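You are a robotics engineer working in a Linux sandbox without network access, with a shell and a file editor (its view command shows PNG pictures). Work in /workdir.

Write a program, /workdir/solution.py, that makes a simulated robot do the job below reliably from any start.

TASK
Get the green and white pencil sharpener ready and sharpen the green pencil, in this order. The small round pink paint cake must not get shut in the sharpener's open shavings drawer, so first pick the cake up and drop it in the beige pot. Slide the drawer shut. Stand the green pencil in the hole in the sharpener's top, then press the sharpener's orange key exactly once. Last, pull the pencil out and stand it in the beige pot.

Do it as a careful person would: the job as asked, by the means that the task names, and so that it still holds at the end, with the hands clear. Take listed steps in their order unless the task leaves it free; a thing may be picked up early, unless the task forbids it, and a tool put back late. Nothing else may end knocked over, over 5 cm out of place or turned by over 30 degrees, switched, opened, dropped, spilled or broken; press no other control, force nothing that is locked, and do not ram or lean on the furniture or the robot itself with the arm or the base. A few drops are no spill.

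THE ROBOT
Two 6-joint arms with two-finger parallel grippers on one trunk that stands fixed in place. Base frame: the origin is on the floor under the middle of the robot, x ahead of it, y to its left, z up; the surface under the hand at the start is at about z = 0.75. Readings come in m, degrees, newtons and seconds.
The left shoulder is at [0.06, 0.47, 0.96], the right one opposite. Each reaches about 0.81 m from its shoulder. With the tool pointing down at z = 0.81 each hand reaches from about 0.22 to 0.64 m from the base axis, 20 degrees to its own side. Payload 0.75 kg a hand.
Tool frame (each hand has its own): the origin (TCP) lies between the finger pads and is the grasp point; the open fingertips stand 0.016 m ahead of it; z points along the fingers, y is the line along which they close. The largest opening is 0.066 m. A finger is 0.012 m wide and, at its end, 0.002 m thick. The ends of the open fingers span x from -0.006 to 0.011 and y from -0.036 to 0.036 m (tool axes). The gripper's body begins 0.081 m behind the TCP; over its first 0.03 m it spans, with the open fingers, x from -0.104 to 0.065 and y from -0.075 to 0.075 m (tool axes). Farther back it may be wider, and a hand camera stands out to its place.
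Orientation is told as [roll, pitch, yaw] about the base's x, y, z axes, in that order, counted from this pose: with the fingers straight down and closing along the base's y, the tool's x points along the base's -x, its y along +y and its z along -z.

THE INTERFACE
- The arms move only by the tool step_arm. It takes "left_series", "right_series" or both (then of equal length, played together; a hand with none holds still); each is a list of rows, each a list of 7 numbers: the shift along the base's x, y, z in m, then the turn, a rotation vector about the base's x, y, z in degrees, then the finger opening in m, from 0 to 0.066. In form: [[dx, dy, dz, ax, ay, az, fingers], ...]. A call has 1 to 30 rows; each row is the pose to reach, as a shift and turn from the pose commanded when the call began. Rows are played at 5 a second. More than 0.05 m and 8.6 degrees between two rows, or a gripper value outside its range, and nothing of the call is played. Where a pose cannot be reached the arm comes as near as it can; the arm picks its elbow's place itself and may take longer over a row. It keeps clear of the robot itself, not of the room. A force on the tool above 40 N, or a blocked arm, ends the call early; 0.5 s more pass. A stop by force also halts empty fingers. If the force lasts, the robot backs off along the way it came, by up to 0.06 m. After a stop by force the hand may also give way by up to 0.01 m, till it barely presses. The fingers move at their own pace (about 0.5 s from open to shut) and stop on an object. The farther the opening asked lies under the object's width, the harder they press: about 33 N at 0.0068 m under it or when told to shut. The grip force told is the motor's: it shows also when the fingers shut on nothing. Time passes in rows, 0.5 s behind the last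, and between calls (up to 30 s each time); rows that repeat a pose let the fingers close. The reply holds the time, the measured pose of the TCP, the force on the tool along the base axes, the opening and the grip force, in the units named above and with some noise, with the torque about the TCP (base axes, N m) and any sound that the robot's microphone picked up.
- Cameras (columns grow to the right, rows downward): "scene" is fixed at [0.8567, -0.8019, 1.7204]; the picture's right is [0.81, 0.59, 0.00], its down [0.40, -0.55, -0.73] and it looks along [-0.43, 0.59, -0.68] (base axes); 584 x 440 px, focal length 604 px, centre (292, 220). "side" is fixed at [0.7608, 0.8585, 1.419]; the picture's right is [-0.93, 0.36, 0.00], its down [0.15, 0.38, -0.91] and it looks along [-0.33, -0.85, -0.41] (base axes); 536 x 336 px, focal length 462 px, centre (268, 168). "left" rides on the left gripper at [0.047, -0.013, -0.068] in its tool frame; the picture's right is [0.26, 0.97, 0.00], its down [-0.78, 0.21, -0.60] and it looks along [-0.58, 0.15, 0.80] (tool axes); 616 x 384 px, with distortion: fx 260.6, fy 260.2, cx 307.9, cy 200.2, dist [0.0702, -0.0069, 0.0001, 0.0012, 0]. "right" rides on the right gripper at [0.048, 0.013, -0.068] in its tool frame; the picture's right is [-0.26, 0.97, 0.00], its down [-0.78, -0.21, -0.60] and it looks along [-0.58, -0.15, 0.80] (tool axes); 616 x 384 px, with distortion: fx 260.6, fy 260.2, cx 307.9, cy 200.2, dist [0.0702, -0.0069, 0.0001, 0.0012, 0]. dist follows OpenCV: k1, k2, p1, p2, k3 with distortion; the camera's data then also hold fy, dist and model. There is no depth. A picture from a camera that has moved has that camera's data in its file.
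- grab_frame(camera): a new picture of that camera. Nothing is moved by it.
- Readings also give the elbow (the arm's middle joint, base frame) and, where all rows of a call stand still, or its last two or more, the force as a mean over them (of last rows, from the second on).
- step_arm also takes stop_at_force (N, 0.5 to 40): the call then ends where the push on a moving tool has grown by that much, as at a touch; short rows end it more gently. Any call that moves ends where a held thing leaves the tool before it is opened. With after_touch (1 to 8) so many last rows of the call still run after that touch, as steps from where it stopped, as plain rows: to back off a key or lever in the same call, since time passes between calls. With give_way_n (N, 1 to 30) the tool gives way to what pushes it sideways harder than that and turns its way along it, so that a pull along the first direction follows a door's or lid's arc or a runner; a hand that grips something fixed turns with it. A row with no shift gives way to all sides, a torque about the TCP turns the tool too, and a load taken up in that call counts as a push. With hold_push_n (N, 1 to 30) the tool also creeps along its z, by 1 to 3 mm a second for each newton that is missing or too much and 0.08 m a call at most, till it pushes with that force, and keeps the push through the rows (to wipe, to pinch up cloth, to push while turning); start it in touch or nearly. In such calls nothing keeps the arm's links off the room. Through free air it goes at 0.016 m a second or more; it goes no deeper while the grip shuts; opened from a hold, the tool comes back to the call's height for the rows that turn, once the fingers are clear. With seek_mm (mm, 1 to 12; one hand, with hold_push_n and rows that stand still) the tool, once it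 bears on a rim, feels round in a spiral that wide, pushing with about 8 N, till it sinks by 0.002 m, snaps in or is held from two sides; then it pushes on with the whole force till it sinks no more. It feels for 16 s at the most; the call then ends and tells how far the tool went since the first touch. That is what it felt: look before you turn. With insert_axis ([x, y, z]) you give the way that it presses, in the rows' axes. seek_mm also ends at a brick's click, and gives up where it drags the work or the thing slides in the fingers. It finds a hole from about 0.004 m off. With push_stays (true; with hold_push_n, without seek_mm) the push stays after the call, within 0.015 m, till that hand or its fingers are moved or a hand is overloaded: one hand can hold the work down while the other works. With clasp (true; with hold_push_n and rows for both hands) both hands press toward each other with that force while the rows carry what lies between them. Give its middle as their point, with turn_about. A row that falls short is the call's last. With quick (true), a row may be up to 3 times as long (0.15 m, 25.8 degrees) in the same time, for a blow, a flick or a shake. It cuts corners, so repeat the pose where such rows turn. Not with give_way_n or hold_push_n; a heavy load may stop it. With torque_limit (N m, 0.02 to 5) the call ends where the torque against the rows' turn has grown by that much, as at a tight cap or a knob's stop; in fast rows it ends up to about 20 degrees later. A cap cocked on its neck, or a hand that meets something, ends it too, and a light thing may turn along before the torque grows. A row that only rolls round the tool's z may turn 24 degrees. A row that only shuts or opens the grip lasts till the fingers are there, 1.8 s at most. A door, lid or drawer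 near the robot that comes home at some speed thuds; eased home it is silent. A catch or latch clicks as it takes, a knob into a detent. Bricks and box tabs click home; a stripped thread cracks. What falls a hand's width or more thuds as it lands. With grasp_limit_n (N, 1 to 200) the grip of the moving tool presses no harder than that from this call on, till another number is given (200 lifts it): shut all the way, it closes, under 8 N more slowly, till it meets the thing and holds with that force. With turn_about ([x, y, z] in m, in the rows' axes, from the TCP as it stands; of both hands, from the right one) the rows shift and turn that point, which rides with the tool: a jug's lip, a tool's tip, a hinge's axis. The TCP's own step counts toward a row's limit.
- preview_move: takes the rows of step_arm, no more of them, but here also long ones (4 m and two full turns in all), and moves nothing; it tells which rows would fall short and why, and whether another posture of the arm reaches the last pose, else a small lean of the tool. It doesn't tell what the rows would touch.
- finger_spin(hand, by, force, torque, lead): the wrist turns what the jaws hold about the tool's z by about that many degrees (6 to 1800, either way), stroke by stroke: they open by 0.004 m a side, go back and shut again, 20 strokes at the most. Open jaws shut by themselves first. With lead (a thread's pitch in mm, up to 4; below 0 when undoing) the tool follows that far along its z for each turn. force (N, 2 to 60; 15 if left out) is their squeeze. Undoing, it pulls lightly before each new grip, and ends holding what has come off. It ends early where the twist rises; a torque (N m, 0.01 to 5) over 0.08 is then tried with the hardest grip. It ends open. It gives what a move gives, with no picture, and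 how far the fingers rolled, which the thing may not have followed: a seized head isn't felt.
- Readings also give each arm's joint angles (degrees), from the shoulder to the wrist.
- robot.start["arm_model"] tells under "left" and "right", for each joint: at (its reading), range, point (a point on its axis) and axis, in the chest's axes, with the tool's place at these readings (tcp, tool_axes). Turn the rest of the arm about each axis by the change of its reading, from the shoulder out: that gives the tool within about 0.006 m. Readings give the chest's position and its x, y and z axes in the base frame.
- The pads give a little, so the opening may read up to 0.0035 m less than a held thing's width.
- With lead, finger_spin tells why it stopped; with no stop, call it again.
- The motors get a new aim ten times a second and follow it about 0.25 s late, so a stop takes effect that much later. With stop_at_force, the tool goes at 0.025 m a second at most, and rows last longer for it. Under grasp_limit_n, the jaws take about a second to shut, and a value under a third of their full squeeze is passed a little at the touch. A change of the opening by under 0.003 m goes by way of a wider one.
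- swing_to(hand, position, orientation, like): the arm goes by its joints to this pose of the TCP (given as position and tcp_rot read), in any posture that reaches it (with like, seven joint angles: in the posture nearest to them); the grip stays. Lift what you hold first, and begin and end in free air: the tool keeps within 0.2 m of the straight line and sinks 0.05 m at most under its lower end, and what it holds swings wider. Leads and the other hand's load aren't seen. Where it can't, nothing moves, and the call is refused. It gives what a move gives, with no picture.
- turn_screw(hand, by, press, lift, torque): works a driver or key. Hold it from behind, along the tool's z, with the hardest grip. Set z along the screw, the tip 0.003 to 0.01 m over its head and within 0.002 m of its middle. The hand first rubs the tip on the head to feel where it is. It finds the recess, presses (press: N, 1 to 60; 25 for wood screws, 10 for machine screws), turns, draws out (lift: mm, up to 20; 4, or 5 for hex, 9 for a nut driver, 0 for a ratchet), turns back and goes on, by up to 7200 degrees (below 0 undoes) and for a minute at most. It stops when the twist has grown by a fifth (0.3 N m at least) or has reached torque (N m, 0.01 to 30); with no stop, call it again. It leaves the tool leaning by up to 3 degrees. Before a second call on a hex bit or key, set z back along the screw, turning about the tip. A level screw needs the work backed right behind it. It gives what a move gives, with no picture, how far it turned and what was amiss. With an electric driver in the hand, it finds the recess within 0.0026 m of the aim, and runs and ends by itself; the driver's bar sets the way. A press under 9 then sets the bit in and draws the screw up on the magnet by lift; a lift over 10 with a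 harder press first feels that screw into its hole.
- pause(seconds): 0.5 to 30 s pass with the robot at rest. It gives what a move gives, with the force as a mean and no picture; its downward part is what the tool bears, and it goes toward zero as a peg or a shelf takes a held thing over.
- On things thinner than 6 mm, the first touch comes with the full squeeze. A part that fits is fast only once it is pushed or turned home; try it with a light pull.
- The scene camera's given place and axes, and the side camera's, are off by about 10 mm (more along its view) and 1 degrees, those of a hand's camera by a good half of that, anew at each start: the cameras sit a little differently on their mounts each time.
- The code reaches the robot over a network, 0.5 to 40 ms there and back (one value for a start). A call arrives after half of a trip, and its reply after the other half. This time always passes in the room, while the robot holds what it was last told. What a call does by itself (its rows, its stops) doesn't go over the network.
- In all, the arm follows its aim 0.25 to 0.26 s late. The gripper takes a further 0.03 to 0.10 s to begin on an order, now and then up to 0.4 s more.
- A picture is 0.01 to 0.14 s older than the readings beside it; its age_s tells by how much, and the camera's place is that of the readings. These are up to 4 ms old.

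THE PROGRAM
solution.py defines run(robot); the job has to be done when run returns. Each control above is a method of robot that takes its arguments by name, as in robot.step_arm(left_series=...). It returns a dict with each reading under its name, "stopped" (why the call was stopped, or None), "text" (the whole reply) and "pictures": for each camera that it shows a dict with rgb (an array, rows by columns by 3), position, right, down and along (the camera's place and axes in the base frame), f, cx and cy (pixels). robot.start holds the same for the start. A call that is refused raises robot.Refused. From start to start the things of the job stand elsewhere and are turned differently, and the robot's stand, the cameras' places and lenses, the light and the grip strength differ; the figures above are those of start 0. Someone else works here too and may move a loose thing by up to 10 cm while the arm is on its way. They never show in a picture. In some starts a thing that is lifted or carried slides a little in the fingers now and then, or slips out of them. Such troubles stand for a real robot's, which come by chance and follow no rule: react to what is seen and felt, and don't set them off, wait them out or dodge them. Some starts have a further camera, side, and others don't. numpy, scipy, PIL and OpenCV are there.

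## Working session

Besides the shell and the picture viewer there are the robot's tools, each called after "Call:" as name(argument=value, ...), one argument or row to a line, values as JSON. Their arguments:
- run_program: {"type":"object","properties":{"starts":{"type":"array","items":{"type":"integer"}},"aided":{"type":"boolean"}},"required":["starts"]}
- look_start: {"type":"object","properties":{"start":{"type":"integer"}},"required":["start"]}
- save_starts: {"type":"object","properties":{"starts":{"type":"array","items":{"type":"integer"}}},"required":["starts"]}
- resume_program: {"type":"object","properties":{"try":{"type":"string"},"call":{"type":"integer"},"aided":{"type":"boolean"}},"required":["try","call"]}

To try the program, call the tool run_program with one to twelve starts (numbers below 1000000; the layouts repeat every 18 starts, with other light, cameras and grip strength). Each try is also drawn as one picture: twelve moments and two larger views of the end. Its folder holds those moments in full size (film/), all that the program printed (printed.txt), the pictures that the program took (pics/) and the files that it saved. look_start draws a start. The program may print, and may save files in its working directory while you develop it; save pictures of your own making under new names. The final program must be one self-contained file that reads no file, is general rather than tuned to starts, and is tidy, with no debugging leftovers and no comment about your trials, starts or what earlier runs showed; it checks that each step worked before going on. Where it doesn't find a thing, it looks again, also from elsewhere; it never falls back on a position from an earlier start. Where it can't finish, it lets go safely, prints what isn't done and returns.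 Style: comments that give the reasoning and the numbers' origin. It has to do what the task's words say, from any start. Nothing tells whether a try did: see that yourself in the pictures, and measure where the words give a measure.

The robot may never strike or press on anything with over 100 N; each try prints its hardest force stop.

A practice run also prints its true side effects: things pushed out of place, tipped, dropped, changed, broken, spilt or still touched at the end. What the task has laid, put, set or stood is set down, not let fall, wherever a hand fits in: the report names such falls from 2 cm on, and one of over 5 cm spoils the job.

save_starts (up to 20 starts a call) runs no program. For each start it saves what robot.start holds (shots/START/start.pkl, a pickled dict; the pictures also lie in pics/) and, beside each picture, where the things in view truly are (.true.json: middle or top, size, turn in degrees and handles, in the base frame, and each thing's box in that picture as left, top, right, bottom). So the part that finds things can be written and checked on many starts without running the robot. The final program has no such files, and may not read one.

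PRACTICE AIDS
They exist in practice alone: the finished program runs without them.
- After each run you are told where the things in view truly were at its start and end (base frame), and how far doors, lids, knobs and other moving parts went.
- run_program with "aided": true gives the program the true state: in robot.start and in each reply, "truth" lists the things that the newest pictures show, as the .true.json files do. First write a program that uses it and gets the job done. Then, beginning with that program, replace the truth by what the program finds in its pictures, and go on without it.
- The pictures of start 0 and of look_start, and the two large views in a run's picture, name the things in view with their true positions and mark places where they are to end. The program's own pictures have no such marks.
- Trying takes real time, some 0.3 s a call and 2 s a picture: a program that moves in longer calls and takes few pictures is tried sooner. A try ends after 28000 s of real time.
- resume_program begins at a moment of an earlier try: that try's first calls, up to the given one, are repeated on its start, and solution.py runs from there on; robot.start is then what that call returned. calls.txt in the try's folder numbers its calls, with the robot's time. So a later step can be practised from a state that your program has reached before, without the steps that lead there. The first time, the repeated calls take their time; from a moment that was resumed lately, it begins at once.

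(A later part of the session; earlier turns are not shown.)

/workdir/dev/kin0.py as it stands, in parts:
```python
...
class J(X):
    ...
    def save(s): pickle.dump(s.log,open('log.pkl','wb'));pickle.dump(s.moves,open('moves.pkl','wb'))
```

Call:
run_program(
  starts=[300,1301,2302,3303,44304,55305,66306,177307,288308,399309,700310,900311],
)

```text
start 300: the program ran to its end; ended at 412 s after 199 calls; force stops 0; side effects: none; picture: runs/040_start300/film.png
truly, at the start (base frame, m): rose paint cake middle [0.506, -0.142, 0.756], turned 147.0 degrees; brush pot middle [0.311, -0.205, 0.8], turned -111.0 degrees; shavings drawer middle [0.59, -0.072, 0.772], slid to 0.054 (shut 0.0, open 0.055); coloured pencil middle [0.486, -0.119, 0.753], turned 78.0 degrees; sharpener hole top [0.664, -0.07, 0.823], turned -89.0 degrees; sharpener key middle [0.636, -0.071, 0.867], slid to -0.0 (shut 0.0, open 0.003); rubber stamp middle [0.5, -0.41, 0.789], turned -78.0 degrees; ink pad middle [0.499, -0.315, 0.756], turned -90.0 degrees; ink pad lid middle [0.571, -0.315, 0.753], turned to 180.0 degrees (shut 0.0, open 180.0); eraser middle [0.35, 0.0, 0.756], turned -90.0 degrees; embosser lever middle [0.699, -0.19, 0.846], turned to -24.0 degrees (shut -24.0, open 1.0); dryer switch middle [0.64, -0.5, 0.805], slid to 0.0 (shut 0.0, open 0.01); craft dryer middle [0.605, -0.5, 0.776], turned 180.0 degrees; electric pencil sharpener middle [0.664, -0.07, 0.808], turned -89.0 degrees; card embosser middle [0.7, -0.19, 0.775], turned -90.0 degrees; blank watercolour card middle [0.56, -0.603, 0.75], turned -83.0 degrees
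truly, at the end (base frame, m): rose paint cake middle [0.311, -0.203, 0.762], turned 157.0 degrees; brush pot middle [0.311, -0.205, 0.8], turned -111.0 degrees; shavings drawer middle [0.644, -0.071, 0.772], slid to 0.0 (shut 0.0, open 0.055); coloured pencil middle [0.302, -0.194, 0.826], turned -47.0 degrees; sharpener hole top [0.664, -0.07, 0.823], turned -89.0 degrees; sharpener key middle [0.636, -0.071, 0.867], slid to -0.0 (shut 0.0, open 0.003); rubber stamp middle [0.5, -0.41, 0.789], turned -78.0 degrees; ink pad middle [0.499, -0.315, 0.756], turned -90.0 degrees
truly, parts that move: shavings drawer slides from 0 (shut) to 55 (open) mm: 54 at the start, -0 to 54 on the way, 0 at the end; sharpener key slides from 0 (shut) to 3 (open) mm: -0 at the start, -0 to 3 on the way, -0 at the end; ink pad lid turns from 0 (shut) to 180 (open) degrees: 180 at the start, 180 to 180 on the way, 180 at the end; embosser lever turns from -24 (shut) to 1 (open) degrees: -24 at the start, -24 to -24 on the way, -24 at the end; dryer switch slides from 0 (shut) to 10 (open) mm: 0 at the start, 0 to 0 on the way, 0 at the end
done

start 1301: the program ran to its end; ended at 402 s after 192 calls; force stops 0; side effects: none; picture: runs/040_start1301/film.png
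truly, at the start (base frame, m): rose paint cake middle [0.462, -0.058, 0.756], turned -90.0 degrees; brush pot middle [0.245, -0.01, 0.8], turned 40.0 degrees; shavings drawer middle [0.54, 0.028, 0.772], slid to 0.054 (shut 0.0, open 0.055); coloured pencil middle [0.419, 0.095, 0.753], turned -146.0 degrees; sharpener hole top [0.614, 0.03, 0.823], turned -89.0 degrees; sharpener key middle [0.586, 0.029, 0.867], slid to -0.0 (shut 0.0, open 0.003); eraser middle [0.3, 0.1, 0.756], turned -90.0 degrees; ink pad middle [0.449, -0.215, 0.756], turned -90.0 degrees; rubber stamp middle [0.45, -0.31, 0.789], turned -78.0 degrees; electric pencil sharpener middle [0.614, 0.03, 0.808], turned -89.0 degrees; ink pad lid middle [0.521, -0.215, 0.753], turned to 180.0 degrees (shut 0.0, open 180.0); embosser lever middle [0.649, -0.09, 0.846], turned to -24.0 degrees (shut -24.0, open 1.0)
truly, at the end (base frame, m): rose paint cake middle [0.241, -0.011, 0.762], turned -70.0 degrees; brush pot middle [0.245, -0.01, 0.8], turned 40.0 degrees; shavings drawer middle [0.594, 0.029, 0.772], slid to 0.0 (shut 0.0, open 0.055); coloured pencil middle [0.236, 0.0, 0.826], turned -45.0 degrees; sharpener hole top [0.614, 0.03, 0.823], turned -89.0 degrees; sharpener key middle [0.586, 0.029, 0.867], slid to -0.0 (shut 0.0, open 0.003); rubber stamp middle [0.45, -0.31, 0.789], turned -78.0 degrees; dryer switch middle [0.59, -0.4, 0.805], slid to 0.0 (shut 0.0, open 0.01); blank watercolour card middle [0.51, -0.503, 0.75], turned -83.0 degrees; craft dryer middle [0.555, -0.4, 0.776], turned 180.0 degrees; ink pad middle [0.449, -0.215, 0.756], turned -90.0 degrees
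truly, parts that move: shavings drawer slides from 0 (shut) to 55 (open) mm: 54 at the start, 0 to 54 on the way, 0 at the end; sharpener key slides from 0 (shut) to 3 (open) mm: -0 at the start, -0 to 3 on the way, -0 at the end; ink pad lid turns from 0 (shut) to 180 (open) degrees: 180 at the start, 180 to 180 on the way, 180 at the end; embosser lever turns from -24 (shut) to 1 (open) degrees: -24 at the start, -24 to -24 on the way, -24 at the end; dryer switch slides from 0 (shut) to 10 (open) mm: 0 at the start, 0 to 0 on the way, 0 at the end
done

start 2302: the program ran to its end; ended at 513 s after 236 calls; force stops 0; side effects: none; picture: runs/040_start2302/film.png
truly, at the start (base frame, m): rose paint cake middle [0.467, 0.012, 0.756], turned -27.0 degrees; brush pot middle [0.241, -0.08, 0.8], turned -151.0 degrees; shavings drawer middle [0.54, -0.022, 0.772], slid to 0.054 (shut 0.0, open 0.055); coloured pencil middle [0.369, -0.157, 0.753], turned -103.0 degrees; sharpener hole top [0.614, -0.02, 0.823], turned -89.0 degrees; sharpener key middle [0.586, -0.021, 0.867], slid to -0.0 (shut 0.0, open 0.003); eraser middle [0.3, 0.05, 0.756], turned -90.0 degrees; electric pencil sharpener middle [0.614, -0.02, 0.808], turned -89.0 degrees; ink pad middle [0.449, -0.265, 0.756], turned -90.0 degrees; rubber stamp middle [0.45, -0.36, 0.789], turned -78.0 degrees; embosser lever middle [0.649, -0.14, 0.846], turned to -24.0 degrees (shut -24.0, open 1.0); ink pad lid middle [0.521, -0.265, 0.753], turned to 180.0 degrees (shut 0.0, open 180.0)
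truly, at the end (base frame, m): rose paint cake middle [0.241, -0.079, 0.762], turned -47.0 degrees; brush pot middle [0.241, -0.08, 0.8], turned -151.0 degrees; shavings drawer middle [0.594, -0.021, 0.772], slid to 0.0 (shut 0.0, open 0.055); coloured pencil middle [0.227, -0.085, 0.826], turned 33.0 degrees; sharpener hole top [0.614, -0.02, 0.823], turned -89.0 degrees; sharpener key middle [0.586, -0.021, 0.867], slid to -0.0 (shut 0.0, open 0.003); rubber stamp middle [0.45, -0.36, 0.789], turned -78.0 degrees; ink pad middle [0.449, -0.265, 0.756], turned -90.0 degrees; dryer switch middle [0.59, -0.45, 0.805], slid to 0.0 (shut 0.0, open 0.01); craft dryer middle [0.555, -0.45, 0.776], turned 180.0 degrees; blank watercolour card middle [0.51, -0.553, 0.75], turned -83.0 degrees; ink pad lid middle [0.521, -0.265, 0.753], turned to 180.0 degrees (shut 0.0, open 180.0)
truly, parts that move: shavings drawer slides from 0 (shut) to 55 (open) mm: 54 at the start, 0 to 54 on the way, 0 at the end; sharpener key slides from 0 (shut) to 3 (open) mm: -0 at the start, -0 to 3 on the way, -0 at the end; embosser lever turns from -24 (shut) to 1 (open) degrees: -24 at the start, -24 to -24 on the way, -24 at the end; ink pad lid turns from 0 (shut) to 180 (open) degrees: 180 at the start, 180 to 180 on the way, 180 at the end; dryer switch slides from 0 (shut) to 10 (open) mm: 0 at the start, 0 to 0 on the way, 0 at the end
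setback: a thing is no longer where it was
done

start 3303: the program ran to its end; ended at 433 s after 197 calls; force stops 0; side effects: none; picture: runs/040_start3303/film.png
truly, at the start (base frame, m): rose paint cake middle [0.434, 0.096, 0.756], turned 110.0 degrees; brush pot middle [0.336, -0.183, 0.8], turned -81.0 degrees; shavings drawer middle [0.54, 0.028, 0.772], slid to 0.054 (shut 0.0, open 0.055); coloured pencil middle [0.316, 0.018, 0.753], turned 6.0 degrees; sharpener hole top [0.614, 0.03, 0.823], turned -89.0 degrees; sharpener key middle [0.586, 0.029, 0.867], slid to -0.0 (shut 0.0, open 0.003); ink pad middle [0.449, -0.215, 0.756], turned -90.0 degrees; eraser middle [0.3, 0.1, 0.756], turned -90.0 degrees; rubber stamp middle [0.45, -0.31, 0.789], turned -78.0 degrees; ink pad lid middle [0.521, -0.215, 0.753], turned to 180.0 degrees (shut 0.0, open 180.0); embosser lever middle [0.649, -0.09, 0.846], turned to -24.0 degrees (shut -24.0, open 1.0); electric pencil sharpener middle [0.614, 0.03, 0.808], turned -89.0 degrees; dryer switch middle [0.59, -0.4, 0.805], slid to 0.0 (shut 0.0, open 0.01); craft dryer middle [0.555, -0.4, 0.776], turned 180.0 degrees; card embosser middle [0.65, -0.09, 0.775], turned -90.0 degrees
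truly, at the end (base frame, m): rose paint cake middle [0.332, -0.173, 0.762], turned 80.0 degrees; brush pot middle [0.336, -0.183, 0.8], turned -81.0 degrees; shavings drawer middle [0.594, 0.029, 0.772], slid to 0.0 (shut 0.0, open 0.055); coloured pencil middle [0.339, -0.169, 0.826], turned -92.0 degrees; sharpener hole top [0.614, 0.03, 0.823], turned -89.0 degrees; sharpener key middle [0.586, 0.029, 0.867], slid to -0.0 (shut 0.0, open 0.003); rubber stamp middle [0.45, -0.31, 0.789], turned -78.0 degrees; dryer switch middle [0.59, -0.4, 0.805], slid to 0.0 (shut 0.0, open 0.01); blank watercolour card middle [0.51, -0.503, 0.75], turned -83.0 degrees; craft dryer middle [0.555, -0.4, 0.776], turned 180.0 degrees; ink pad middle [0.449, -0.215, 0.756], turned -90.0 degrees; blank watercolour card middle [0.498, -0.625, 0.75], turned -93.0 degrees
truly, parts that move: shavings drawer slides from 0 (shut) to 55 (open) mm: 54 at the start, -0 to 54 on the way, 0 at the end; sharpener key slides from 0 (shut) to 3 (open) mm: -0 at the start, -0 to 3 on the way, -0 at the end; ink pad lid turns from 0 (shut) to 180 (open) degrees: 180 at the start, 180 to 180 on the way, 180 at the end; embosser lever turns from -24 (shut) to 1 (open) degrees: -24 at the start, -24 to -24 on the way, -24 at the end; dryer switch slides from 0 (shut) to 10 (open) mm: 0 at the start, 0 to 0 on the way, 0 at the end
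done

start 44304: the program ran to its end; ended at 508 s after 233 calls; force stops 0; side effects: none; picture: runs/040_start44304/film.png
truly, at the start (base frame, m): rose paint cake middle [0.394, -0.01, 0.756], turned 64.0 degrees; brush pot middle [0.321, -0.244, 0.8], turned -52.0 degrees; shavings drawer middle [0.54, 0.028, 0.772], slid to 0.054 (shut 0.0, open 0.055); coloured pencil middle [0.398, 0.099, 0.753], turned 145.0 degrees; sharpener hole top [0.614, 0.03, 0.823], turned -89.0 degrees; sharpener key middle [0.586, 0.029, 0.867], slid to -0.0 (shut 0.0, open 0.003); eraser middle [0.3, 0.1, 0.756], turned -90.0 degrees; electric pencil sharpener middle [0.614, 0.03, 0.808], turned -89.0 degrees; ink pad middle [0.449, -0.215, 0.756], turned -90.0 degrees; rubber stamp middle [0.45, -0.31, 0.789], turned -78.0 degrees; ink pad lid middle [0.521, -0.215, 0.753], turned to 180.0 degrees (shut 0.0, open 180.0); embosser lever middle [0.649, -0.09, 0.846], turned to -24.0 degrees (shut -24.0, open 1.0)
truly, at the end (base frame, m): rose paint cake middle [0.323, -0.24, 0.762], turned 54.0 degrees; brush pot middle [0.321, -0.244, 0.8], turned -52.0 degrees; shavings drawer middle [0.595, 0.029, 0.772], slid to 0.0 (shut 0.0, open 0.055); coloured pencil middle [0.334, -0.241, 0.826], turned -176.0 degrees; sharpener hole top [0.614, 0.03, 0.823], turned -88.0 degrees; sharpener key middle [0.586, 0.029, 0.867], slid to -0.0 (shut 0.0, open 0.003); rubber stamp middle [0.45, -0.31, 0.789], turned -78.0 degrees; dryer switch middle [0.59, -0.4, 0.805], slid to 0.0 (shut 0.0, open 0.01); blank watercolour card middle [0.51, -0.503, 0.75], turned -83.0 degrees; craft dryer middle [0.555, -0.4, 0.776], turned 180.0 degrees; ink pad middle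 [0.449, -0.215, 0.756], turned -90.0 degrees; blank watercolour card middle [0.498, -0.625, 0.75], turned -93.0 degrees
truly, parts that move: shavings drawer slides from 0 (shut) to 55 (open) mm: 54 at the start, -0 to 54 on the way, 0 at the end; sharpener key slides from 0 (shut) to 3 (open) mm: -0 at the start, -0 to 3 on the way, -0 at the end; ink pad lid turns from 0 (shut) to 180 (open) degrees: 180 at the start, 180 to 180 on the way, 180 at the end; embosser lever turns from -24 (shut) to 1 (open) degrees: -24 at the start, -24 to -24 on the way, -24 at the end; dryer switch slides from 0 (shut) to 10 (open) mm: 0 at the start, 0 to 0 on the way, 0 at the end
done

start 55305: the program ran to its end; ended at 401 s after 197 calls; force stops 0; side effects: none; picture: runs/040_start55305/film.png
truly, at the start (base frame, m): rose paint cake middle [0.434, 0.096, 0.756], turned 110.0 degrees; brush pot middle [0.336, -0.183, 0.8], turned -81.0 degrees; shavings drawer middle [0.54, 0.028, 0.772], slid to 0.054 (shut 0.0, open 0.055); coloured pencil middle [0.316, 0.018, 0.753], turned 6.0 degrees; sharpener hole top [0.614, 0.03, 0.823], turned -89.0 degrees; sharpener key middle [0.586, 0.029, 0.867], slid to -0.0 (shut 0.0, open 0.003); eraser middle [0.3, 0.1, 0.756], turned -90.0 degrees; ink pad middle [0.449, -0.215, 0.756], turned -90.0 degrees; rubber stamp middle [0.45, -0.31, 0.789], turned -78.0 degrees; ink pad lid middle [0.521, -0.215, 0.753], turned to 180.0 degrees (shut 0.0, open 180.0); electric pencil sharpener middle [0.614, 0.03, 0.808], turned -89.0 degrees
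truly, at the end (base frame, m): rose paint cake middle [0.331, -0.172, 0.762], turned 80.0 degrees; brush pot middle [0.336, -0.183, 0.8], turned -81.0 degrees; shavings drawer middle [0.595, 0.029, 0.772], slid to 0.0 (shut 0.0, open 0.055); coloured pencil middle [0.323, -0.19, 0.826], turned 9.0 degrees; sharpener hole top [0.614, 0.029, 0.823], turned -88.0 degrees; sharpener key middle [0.586, 0.029, 0.867], slid to -0.0 (shut 0.0, open 0.003); rubber stamp middle [0.45, -0.31, 0.789], turned -78.0 degrees; dryer switch middle [0.59, -0.4, 0.805], slid to 0.0 (shut 0.0, open 0.01); blank watercolour card middle [0.51, -0.503, 0.75], turned -83.0 degrees; craft dryer middle [0.555, -0.4, 0.776], turned 180.0 degrees; ink pad middle [0.449, -0.215, 0.756], turned -90.0 degrees; blank watercolour card middle [0.498, -0.625, 0.75], turned -93.0 degrees
truly, parts that move: shavings drawer slides from 0 (shut) to 55 (open) mm: 54 at the start, -0 to 54 on the way, 0 at the end; sharpener key slides from 0 (shut) to 3 (open) mm: -0 at the start, -0 to 3 on the way, -0 at the end; ink pad lid turns from 0 (shut) to 180 (open) degrees: 180 at the start, 180 to 180 on the way, 180 at the end; dryer switch slides from 0 (shut) to 10 (open) mm: 0 at the start, 0 to 0 on the way, 0 at the end; embosser lever turns from -24 (shut) to 1 (open) degrees: -24 at the start, -24 to -24 on the way, -24 at the end
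done

start 66306: the program ran to its end; ended at 507 s after 228 calls; force stops 0; side effects: none; picture: runs/040_start66306/film.png
truly, at the start (base frame, m): rose paint cake middle [0.506, -0.142, 0.756], turned 147.0 degrees; brush pot middle [0.311, -0.205, 0.8], turned -111.0 degrees; shavings drawer middle [0.59, -0.072, 0.772], slid to 0.054 (shut 0.0, open 0.055); coloured pencil middle [0.486, -0.119, 0.753], turned 78.0 degrees; sharpener hole top [0.664, -0.07, 0.823], turned -89.0 degrees; sharpener key middle [0.636, -0.071, 0.867], slid to -0.0 (shut 0.0, open 0.003); eraser middle [0.35, 0.0, 0.756], turned -90.0 degrees; ink pad middle [0.499, -0.315, 0.756], turned -90.0 degrees; rubber stamp middle [0.5, -0.41, 0.789], turned -78.0 degrees; ink pad lid middle [0.571, -0.315, 0.753], turned to 180.0 degrees (shut 0.0, open 180.0); electric pencil sharpener middle [0.664, -0.07, 0.808], turned -89.0 degrees; embosser lever middle [0.699, -0.19, 0.846], turned to -24.0 degrees (shut -24.0, open 1.0)
truly, at the end (base frame, m): rose paint cake middle [0.309, -0.205, 0.762], turned 147.0 degrees; brush pot middle [0.311, -0.205, 0.8], turned -111.0 degrees; shavings drawer middle [0.644, -0.071, 0.772], slid to 0.0 (shut 0.0, open 0.055); coloured pencil middle [0.319, -0.217, 0.826], turned 130.0 degrees; sharpener hole top [0.664, -0.07, 0.823], turned -89.0 degrees; sharpener key middle [0.636, -0.071, 0.867], slid to -0.0 (shut 0.0, open 0.003); rubber stamp middle [0.5, -0.41, 0.789], turned -78.0 degrees; ink pad middle [0.499, -0.315, 0.756], turned -90.0 degrees; ink pad lid middle [0.571, -0.315, 0.753], turned to 180.0 degrees (shut 0.0, open 180.0)
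truly, parts that move: shavings drawer slides from 0 (shut) to 55 (open) mm: 54 at the start, -0 to 54 on the way, 0 at the end; sharpener key slides from 0 (shut) to 3 (open) mm: -0 at the start, -0 to 3 on the way, -0 at the end; ink pad lid turns from 0 (shut) to 180 (open) degrees: 180 at the start, 180 to 180 on the way, 180 at the end; embosser lever turns from -24 (shut) to 1 (open) degrees: -24 at the start, -24 to -24 on the way, -24 at the end; dryer switch slides from 0 (shut) to 10 (open) mm: 0 at the start, 0 to 0 on the way, 0 at the end
setback: a thing is no longer where it was
done

start 177307: the program ran to its end; ended at 511 s after 241 calls; force stops 0; side effects: none; picture: runs/040_start177307/film.png
truly, at the start (base frame, m): rose paint cake middle [0.49, -0.04, 0.756], turned 34.0 degrees; brush pot middle [0.31, -0.118, 0.8], turned -111.0 degrees; shavings drawer middle [0.54, 0.028, 0.772], slid to 0.054 (shut 0.0, open 0.055); coloured pencil middle [0.372, 0.052, 0.753], turned 71.0 degrees; sharpener hole top [0.614, 0.03, 0.823], turned -89.0 degrees; sharpener key middle [0.586, 0.029, 0.867], slid to -0.0 (shut 0.0, open 0.003); eraser middle [0.3, 0.1, 0.756], turned -90.0 degrees; electric pencil sharpener middle [0.614, 0.03, 0.808], turned -89.0 degrees; ink pad middle [0.449, -0.215, 0.756], turned -90.0 degrees; rubber stamp middle [0.45, -0.31, 0.789], turned -78.0 degrees; ink pad lid middle [0.521, -0.215, 0.753], turned to 180.0 degrees (shut 0.0, open 180.0); embosser lever middle [0.649, -0.09, 0.846], turned to -24.0 degrees (shut -24.0, open 1.0)
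truly, at the end (base frame, m): rose paint cake middle [0.311, -0.118, 0.762], turned 62.0 degrees; brush pot middle [0.31, -0.118, 0.8], turned -111.0 degrees; shavings drawer middle [0.595, 0.029, 0.772], slid to 0.0 (shut 0.0, open 0.055); coloured pencil middle [0.309, -0.104, 0.826], turned -86.0 degrees; sharpener hole top [0.614, 0.029, 0.823], turned -89.0 degrees; sharpener key middle [0.586, 0.029, 0.867], slid to -0.0 (shut 0.0, open 0.003); rubber stamp middle [0.45, -0.31, 0.789], turned -78.0 degrees; dryer switch middle [0.59, -0.4, 0.805], slid to 0.0 (shut 0.0, open 0.01); blank watercolour card middle [0.51, -0.503, 0.75], turned -83.0 degrees; craft dryer middle [0.555, -0.4, 0.776], turned 180.0 degrees; ink pad middle [0.449, -0.215, 0.756], turned -90.0 degrees
truly, parts that move: shavings drawer slides from 0 (shut) to 55 (open) mm: 54 at the start, -0 to 54 on the way, 0 at the end; sharpener key slides from 0 (shut) to 3 (open) mm: -0 at the start, -0 to 3 on the way, -0 at the end; ink pad lid turns from 0 (shut) to 180 (open) degrees: 180 at the start, 180 to 180 on the way, 180 at the end; embosser lever turns from -24 (shut) to 1 (open) degrees: -24 at the start, -24 to -24 on the way, -24 at the end; dryer switch slides from 0 (shut) to 10 (open) mm: 0 at the start, 0 to 0 on the way, 0 at the end
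setback: a thing is no longer where it was
done

start 288308: the program ran to its end; ended at 422 s after 197 calls; force stops 0; side effects: none; picture: runs/040_start288308/film.png
truly, at the start (base frame, m): rose paint cake middle [0.514, 0.015, 0.756], turned 35.0 degrees; brush pot middle [0.306, -0.232, 0.8], turned -80.0 degrees; shavings drawer middle [0.54, -0.072, 0.772], slid to 0.054 (shut 0.0, open 0.055); coloured pencil middle [0.417, 0.001, 0.753], turned 162.0 degrees; sharpener hole top [0.614, -0.07, 0.823], turned -89.0 degrees; sharpener key middle [0.586, -0.071, 0.867], slid to -0.0 (shut 0.0, open 0.003); eraser middle [0.3, 0.0, 0.756], turned -90.0 degrees; ink pad middle [0.449, -0.315, 0.756], turned -90.0 degrees; rubber stamp middle [0.45, -0.41, 0.789], turned -78.0 degrees; ink pad lid middle [0.521, -0.315, 0.753], turned to 180.0 degrees (shut 0.0, open 180.0); embosser lever middle [0.649, -0.19, 0.846], turned to -24.0 degrees (shut -24.0, open 1.0); electric pencil sharpener middle [0.614, -0.07, 0.808], turned -89.0 degrees; card embosser middle [0.65, -0.19, 0.775], turned -90.0 degrees; dryer switch middle [0.59, -0.5, 0.805], slid to 0.0 (shut 0.0, open 0.01); craft dryer middle [0.555, -0.5, 0.776], turned 180.0 degrees
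truly, at the end (base frame, m): rose paint cake middle [0.308, -0.244, 0.762], turned -5.0 degrees; brush pot middle [0.306, -0.232, 0.8], turned -80.0 degrees; shavings drawer middle [0.594, -0.071, 0.772], slid to 0.0 (shut 0.0, open 0.055); coloured pencil middle [0.304, -0.246, 0.826], turned 88.0 degrees; sharpener hole top [0.614, -0.07, 0.823], turned -89.0 degrees; sharpener key middle [0.586, -0.071, 0.867], slid to -0.0 (shut 0.0, open 0.003); rubber stamp middle [0.45, -0.41, 0.789], turned -78.0 degrees; ink pad middle [0.449, -0.315, 0.756], turned -90.0 degrees; dryer switch middle [0.59, -0.5, 0.805], slid to 0.0 (shut 0.0, open 0.01); ink pad lid middle [0.521, -0.315, 0.753], turned to 180.0 degrees (shut 0.0, open 180.0); craft dryer middle [0.555, -0.5, 0.776], turned 180.0 degrees; blank watercolour card middle [0.51, -0.603, 0.75], turned -83.0 degrees
truly, parts that move: shavings drawer slides from 0 (shut) to 55 (open) mm: 54 at the start, -0 to 54 on the way, 0 at the end; sharpener key slides from 0 (shut) to 3 (open) mm: -0 at the start, -0 to 3 on the way, -0 at the end; ink pad lid turns from 0 (shut) to 180 (open) degrees: 180 at the start, 180 to 180 on the way, 180 at the end; embosser lever turns from -24 (shut) to 1 (open) degrees: -24 at the start, -24 to -24 on the way, -24 at the end; dryer switch slides from 0 (shut) to 10 (open) mm: 0 at the start, 0 to 0 on the way, 0 at the end
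done

start 399309: the program ran to its end; ended at 418 s after 193 calls; force stops 0; side effects: none; picture: runs/040_start399309/film.png
truly, at the start (base frame, m): rose paint cake middle [0.449, 0.067, 0.756], turned -2.0 degrees; brush pot middle [0.3, -0.213, 0.8], turned 80.0 degrees; shavings drawer middle [0.54, -0.022, 0.772], slid to 0.054 (shut 0.0, open 0.055); coloured pencil middle [0.392, -0.062, 0.753], turned 140.0 degrees; sharpener hole top [0.614, -0.02, 0.823], turned -89.0 degrees; sharpener key middle [0.586, -0.021, 0.867], slid to -0.0 (shut 0.0, open 0.003); eraser middle [0.3, 0.05, 0.756], turned -90.0 degrees; ink pad middle [0.449, -0.265, 0.756], turned -90.0 degrees; rubber stamp middle [0.45, -0.36, 0.789], turned -78.0 degrees; ink pad lid middle [0.521, -0.265, 0.753], turned to 180.0 degrees (shut 0.0, open 180.0); embosser lever middle [0.649, -0.14, 0.846], turned to -24.0 degrees (shut -24.0, open 1.0); electric pencil sharpener middle [0.614, -0.02, 0.808], turned -89.0 degrees; card embosser middle [0.65, -0.14, 0.775], turned -90.0 degrees
truly, at the end (base frame, m): rose paint cake middle [0.301, -0.209, 0.762], turned -12.0 degrees; brush pot middle [0.3, -0.213, 0.8], turned 80.0 degrees; shavings drawer middle [0.594, -0.021, 0.772], slid to 0.0 (shut 0.0, open 0.055); coloured pencil middle [0.305, -0.199, 0.826], turned -95.0 degrees; sharpener hole top [0.614, -0.02, 0.823], turned -89.0 degrees; sharpener key middle [0.586, -0.021, 0.867], slid to -0.0 (shut 0.0, open 0.003); rubber stamp middle [0.45, -0.36, 0.789], turned -78.0 degrees; ink pad middle [0.449, -0.265, 0.756], turned -90.0 degrees; dryer switch middle [0.59, -0.45, 0.805], slid to 0.0 (shut 0.0, open 0.01); craft dryer middle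 [0.555, -0.45, 0.776], turned 180.0 degrees; blank watercolour card middle [0.51, -0.553, 0.75], turned -83.0 degrees; ink pad lid middle [0.521, -0.265, 0.753], turned to 180.0 degrees (shut 0.0, open 180.0)
truly, parts that move: shavings drawer slides from 0 (shut) to 55 (open) mm: 54 at the start, 0 to 54 on the way, 0 at the end; sharpener key slides from 0 (shut) to 3 (open) mm: -0 at the start, -0 to 3 on the way, -0 at the end; ink pad lid turns from 0 (shut) to 180 (open) degrees: 180 at the start, 180 to 180 on the way, 180 at the end; embosser lever turns from -24 (shut) to 1 (open) degrees: -24 at the start, -24 to -24 on the way, -24 at the end; dryer switch slides from 0 (shut) to 10 (open) mm: 0 at the start, 0 to 0 on the way, 0 at the end
done

start 700310: the program ran to its end; ended at 434 s after 203 calls; force stops 0; side effects: none; picture: runs/040_start700310/film.png
truly, at the start (base frame, m): rose paint cake middle [0.514, 0.015, 0.756], turned 35.0 degrees; brush pot middle [0.306, -0.232, 0.8], turned -80.0 degrees; shavings drawer middle [0.54, -0.072, 0.772], slid to 0.054 (shut 0.0, open 0.055); coloured pencil middle [0.417, 0.001, 0.753], turned 162.0 degrees; sharpener hole top [0.614, -0.07, 0.823], turned -89.0 degrees; sharpener key middle [0.586, -0.071, 0.867], slid to -0.0 (shut 0.0, open 0.003); eraser middle [0.3, 0.0, 0.756], turned -90.0 degrees; ink pad middle [0.449, -0.315, 0.756], turned -90.0 degrees; rubber stamp middle [0.45, -0.41, 0.789], turned -78.0 degrees; ink pad lid middle [0.521, -0.315, 0.753], turned to 180.0 degrees (shut 0.0, open 180.0); electric pencil sharpener middle [0.614, -0.07, 0.808], turned -89.0 degrees; embosser lever middle [0.649, -0.19, 0.846], turned to -24.0 degrees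 (shut -24.0, open 1.0)
truly, at the end (base frame, m): rose paint cake middle [0.305, -0.243, 0.762], turned -8.0 degrees; brush pot middle [0.306, -0.232, 0.8], turned -80.0 degrees; shavings drawer middle [0.594, -0.071, 0.772], slid to 0.0 (shut 0.0, open 0.055); coloured pencil middle [0.292, -0.23, 0.826], turned -1.0 degrees; sharpener hole top [0.614, -0.07, 0.823], turned -89.0 degrees; sharpener key middle [0.586, -0.071, 0.867], slid to -0.0 (shut 0.0, open 0.003); rubber stamp middle [0.45, -0.41, 0.789], turned -78.0 degrees; ink pad middle [0.449, -0.315, 0.756], turned -90.0 degrees; dryer switch middle [0.59, -0.5, 0.805], slid to 0.0 (shut 0.0, open 0.01); ink pad lid middle [0.521, -0.315, 0.753], turned to 180.0 degrees (shut 0.0, open 180.0); craft dryer middle [0.555, -0.5, 0.776], turned 180.0 degrees; blank watercolour card middle [0.51, -0.603, 0.75], turned -83.0 degrees
truly, parts that move: shavings drawer slides from 0 (shut) to 55 (open) mm: 54 at the start, 0 to 54 on the way, 0 at the end; sharpener key slides from 0 (shut) to 3 (open) mm: -0 at the start, -0 to 3 on the way, -0 at the end; ink pad lid turns from 0 (shut) to 180 (open) degrees: 180 at the start, 180 to 180 on the way, 180 at the end; embosser lever turns from -24 (shut) to 1 (open) degrees: -24 at the start, -24 to -24 on the way, -24 at the end; dryer switch slides from 0 (shut) to 10 (open) mm: 0 at the start, 0 to 0 on the way, 0 at the end
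done

start 900311: the program ran to its end; ended at 393 s after 186 calls; force stops 0; side effects: none; picture: runs/040_start900311/film.png
truly, at the start (base frame, m): rose paint cake middle [0.462, -0.058, 0.756], turned -90.0 degrees; brush pot middle [0.245, -0.01, 0.8], turned 40.0 degrees; shavings drawer middle [0.54, 0.028, 0.772], slid to 0.054 (shut 0.0, open 0.055); coloured pencil middle [0.419, 0.095, 0.753], turned -146.0 degrees; sharpener hole top [0.614, 0.03, 0.823], turned -89.0 degrees; sharpener key middle [0.586, 0.029, 0.867], slid to -0.0 (shut 0.0, open 0.003); eraser middle [0.3, 0.1, 0.756], turned -90.0 degrees; ink pad middle [0.449, -0.215, 0.756], turned -90.0 degrees; rubber stamp middle [0.45, -0.31, 0.789], turned -78.0 degrees; ink pad lid middle [0.521, -0.215, 0.753], turned to 180.0 degrees (shut 0.0, open 180.0); embosser lever middle [0.649, -0.09, 0.846], turned to -24.0 degrees (shut -24.0, open 1.0); electric pencil sharpener middle [0.614, 0.03, 0.808], turned -89.0 degrees
truly, at the end (base frame, m): rose paint cake middle [0.252, 0.003, 0.762], turned -70.0 degrees; brush pot middle [0.245, -0.01, 0.8], turned 40.0 degrees; shavings drawer middle [0.594, 0.029, 0.772], slid to 0.0 (shut 0.0, open 0.055); coloured pencil middle [0.234, -0.001, 0.826], turned -44.0 degrees; sharpener hole top [0.614, 0.03, 0.823], turned -89.0 degrees; sharpener key middle [0.586, 0.029, 0.867], slid to -0.0 (shut 0.0, open 0.003); rubber stamp middle [0.45, -0.31, 0.789], turned -78.0 degrees; dryer switch middle [0.59, -0.4, 0.805], slid to 0.0 (shut 0.0, open 0.01); blank watercolour card middle [0.51, -0.503, 0.75], turned -83.0 degrees; craft dryer middle [0.555, -0.4, 0.776], turned 180.0 degrees; ink pad middle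 [0.449, -0.215, 0.756], turned -90.0 degrees
truly, parts that move: shavings drawer slides from 0 (shut) to 55 (open) mm: 54 at the start, -0 to 54 on the way, 0 at the end; sharpener key slides from 0 (shut) to 3 (open) mm: -0 at the start, -0 to 3 on the way, -0 at the end; ink pad lid turns from 0 (shut) to 180 (open) degrees: 180 at the start, 180 to 180 on the way, 180 at the end; embosser lever turns from -24 (shut) to 1 (open) degrees: -24 at the start, -24 to -24 on the way, -24 at the end; dryer switch slides from 0 (shut) to 10 (open) mm: 0 at the start, 0 to 0 on the way, 0 at the end
done
```

```bash
cd /workdir; ls -la solution.py; wc -l solution.py; grep -n "open(\|np.load\|pickle\|imread\|imwrite\|truth" solution.py | head; ls runs | tail -16; for s in 2302 66306 177307; do echo "== $s"; d=$(ls -d runs/040*$s); cat $d/printed.txt | head -40; ls $d/pics | grep -v json | tr '\n' ' '; echo; done
```

```text
-rw-r--r-- 1 agent agent 98645 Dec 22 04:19 solution.py
1858 solution.py
038_start90210
038_start999983
039_start229
039_start314159
040_start1301
040_start177307
040_start2302
040_start288308
040_start300
040_start3303
040_start399309
040_start44304
040_start55305
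040_start66306
040_start700310
040_start900311
== 2302
setback: a thing is no longer where it was
done
000_left.png 000_right.png 000_scene.png 000_side.png 014_right.png 017_right.png 019_right.png 023_right.png 026_right.png 029_right.png 033_left.png 036_left.png 038_left.png 042_left.png 045_left.png 047_scene.png 052_left.png 062_scene.png 071_left.png 076_right.png 077_scene.png 093_right.png 094_scene.png 097_right.png 107_right.png 110_right.png 112_right.png 116_right.png 118_right.png 121_right.png 124_left.png 127_left.png 129_left.png 133_left.png 135_left.png 137_scene.png 141_right.png 157_left.png 161_left.png 162_scene.png 170_left.png 175_left.png 176_scene.png 190_left.png 191_scene.png 198_left.png 199_scene.png 210_left.png 213_right.png 214_scene.png 219_left.png 240_right.png 241_scene.png 244_right.png 249_right.png 250_scene.png 259_left.png 262_right.png 263_scene.png 
== 66306
setback: a thing is no longer where it was
done
000_left.png 000_right.png 000_scene.png 000_side.png 014_right.png 017_right.png 019_right.png 023_right.png 026_right.png 029_right.png 033_left.png 036_left.png 038_left.png 042_left.png 045_left.png 047_scene.png 052_right.png 064_scene.png 073_right.png 077_right.png 078_scene.png 095_right.png 096_scene.png 099_right.png 109_right.png 112_right.png 114_right.png 118_right.png 120_right.png 123_right.png 126_left.png 129_left.png 131_left.png 135_left.png 137_left.png 139_scene.png 143_right.png 163_left.png 166_left.png 167_scene.png 171_left.png 174_left.png 175_scene.png 185_right.png 186_scene.png 193_right.png 194_scene.png 206_right.png 209_left.png 210_scene.png 214_right.png 230_left.png 231_scene.png 236_left.png 237_scene.png 249_right.png 253_right.png 254_scene.png 
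== 177307
setback: a thing is no longer where it was
done
000_left.png 000_right.png 000_scene.png 000_side.png 014_right.png 017_right.png 019_right.png 023_right.png 026_right.png 029_right.png 033_left.png 036_left.png 038_left.png 042_left.png 045_left.png 047_scene.png 052_right.png 063_right.png 065_right.png 068_right.png 072_right.png 074_right.png 077_right.png 081_left.png 083_left.png 086_left.png 090_left.png 092_left.png 094_scene.png 098_right.png 111_scene.png 121_right.png 125_left.png 126_scene.png 145_left.png 146_scene.png 149_left.png 167_right.png 170_right.png 171_scene.png 176_right.png 179_right.png 180_scene.png 196_right.png 197_scene.png 201_left.png 206_left.png 207_scene.png 219_left.png 222_right.png 223_scene.png 227_right.png 240_left.png 241_scene.png 248_left.png 249_scene.png 260_right.png 264_right.png 265_scene.png 
```

```bash
cd /workdir; ls runs/040_start2302; python3 - <<'E'
from PIL import Image, ImageDraw
rows=[(2302,['000_scene','047_scene','094_scene','137_scene']),(66306,['000_scene','047_scene','096_scene','139_scene']),(177307,['000_scene','047_scene','094_scene','111_scene'])]
W,H=500,377
im=Image.new('RGB',(W*4,H*3))
for r,(s,ns) in enumerate(rows):
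    for c,n in enumerate(ns):
        p=Image.open(f'runs/040_start{s}/pics/{n}.png').convert('RGB').resize((W,H))
        ImageDraw.Draw(p).text((5,5),f'{s} {n}',fill=(255,0,0))
        im.paste(p,(c*W,r*H))
im.save('dev/setbacks_040.png')
E
```

```text
calls.txt
film
film.png
pics
printed.txt
solution.py
```

View /workdir/dev/setbacks_040.png

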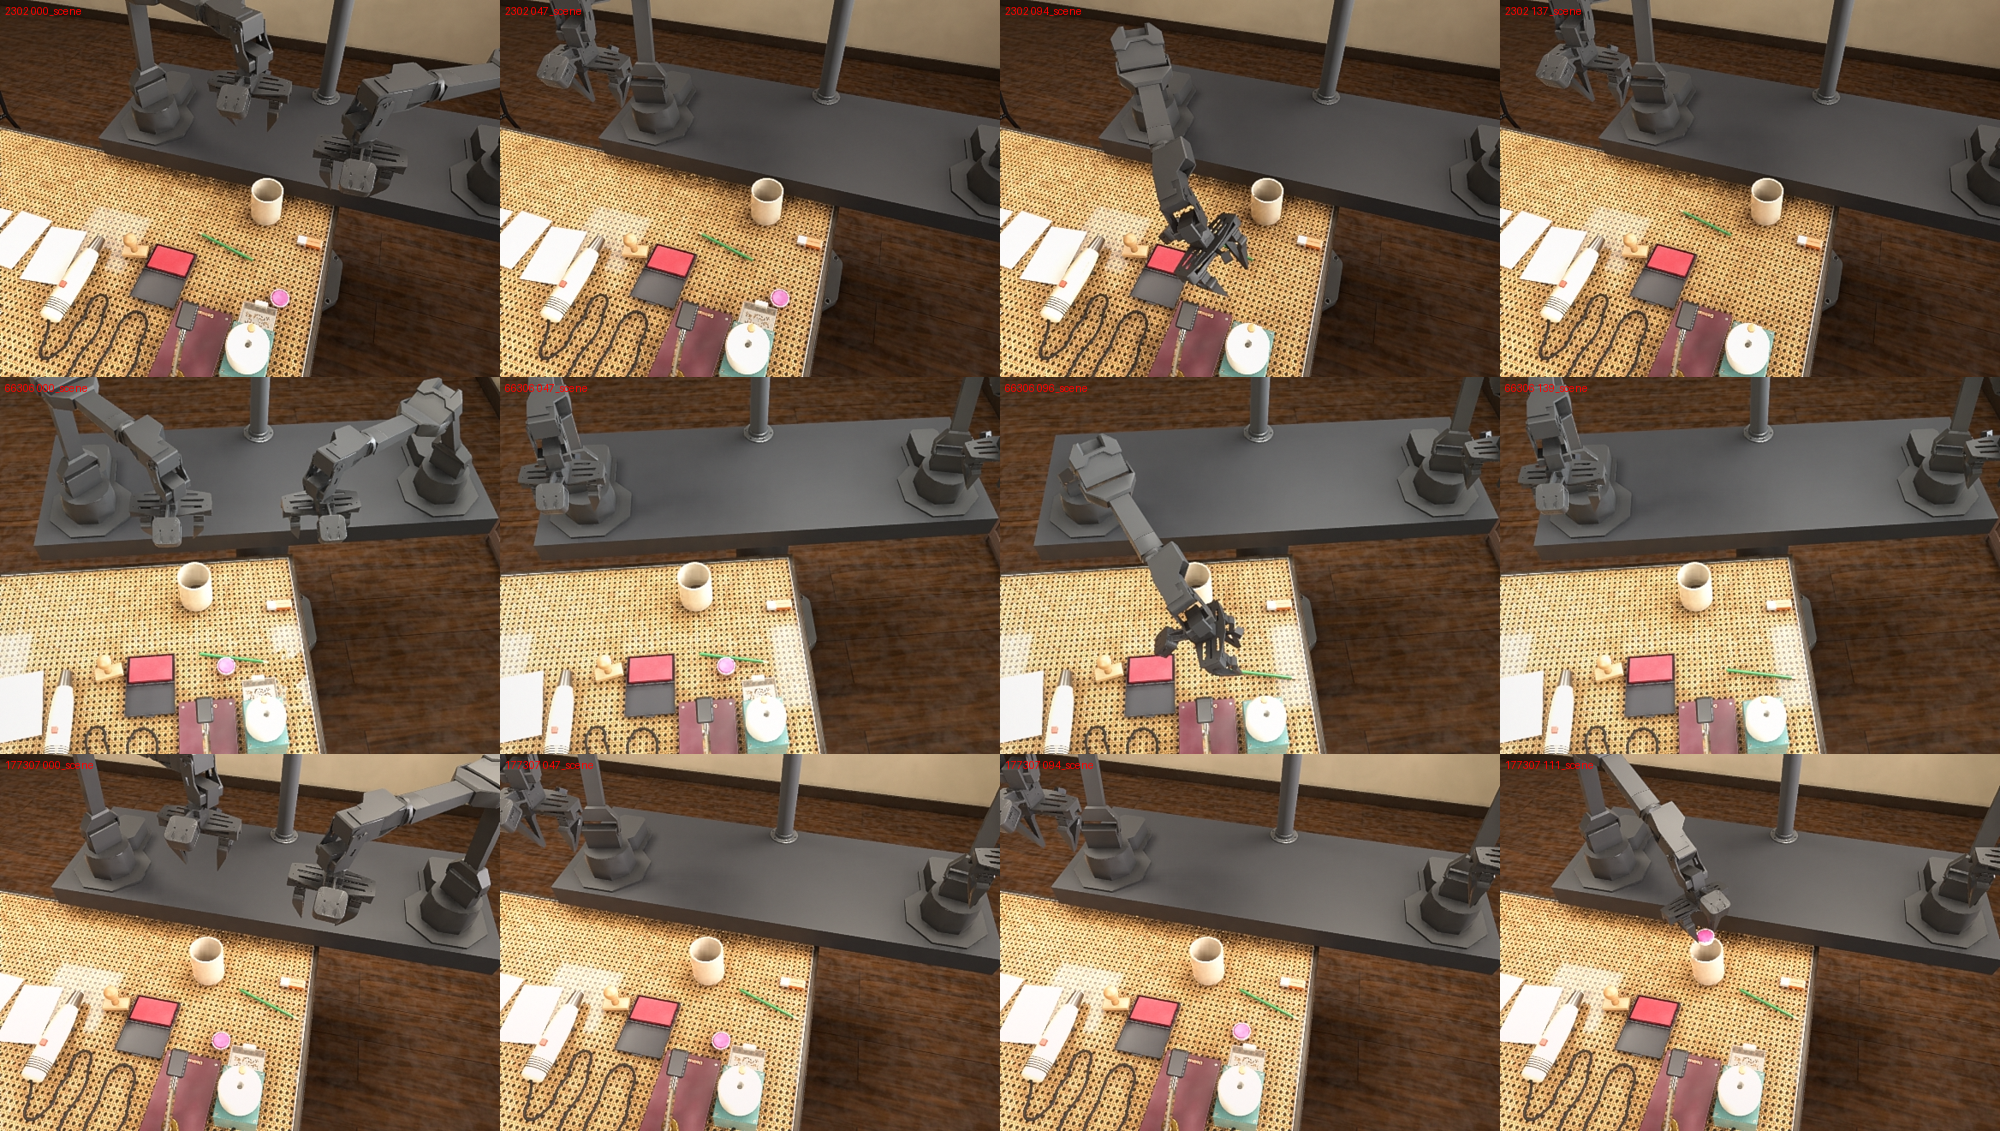

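```bash
cd /workdir; python3 - <<'E'
from PIL import Image, ImageDraw
rows=[(66306,['052_right','064_scene','073_right','078_scene']),(2302,['052_left','062_scene','077_scene','097_right']),(177307,['045_left','047_scene','052_right','094_scene'])]
W,H=500,350
im=Image.new('RGB',(W*4,H*3))
for r,(s,ns) in enumerate(rows):
    for c,n in enumerate(ns):
        p=Image.open(f'runs/040_start{s}/pics/{n}.png').convert('RGB').resize((W,H))
        ImageDraw.Draw(p).text((5,5),f'{s} {n}',fill=(255,0,0))
        im.paste(p,(c*W,r*H))
im.save('dev/setbacks_040b.png')
E
sed -n 46,66p runs/040_start66306/calls.txt | cut -c1-200
```

```text
46 113.7 s step_arm
47 115.4 s step_arm
48 117.3 s step_arm
49 122.7 s step_arm
50 122.7 s grab_frame
51 124.6 s step_arm
52 125.9 s step_arm
53 127.9 s step_arm
54 128.8 s step_arm
55 130.7 s step_arm
56 132.0 s step_arm
57 134.7 s step_arm
58 134.7 s grab_frame
59 136.1 s step_arm
60 141.4 s step_arm
61 141.4 s grab_frame
62 141.7 s grab_frame
63 143.2 s step_arm
64 145.6 s step_arm
65 146.9 s step_arm
66 148.2 s step_arm
```

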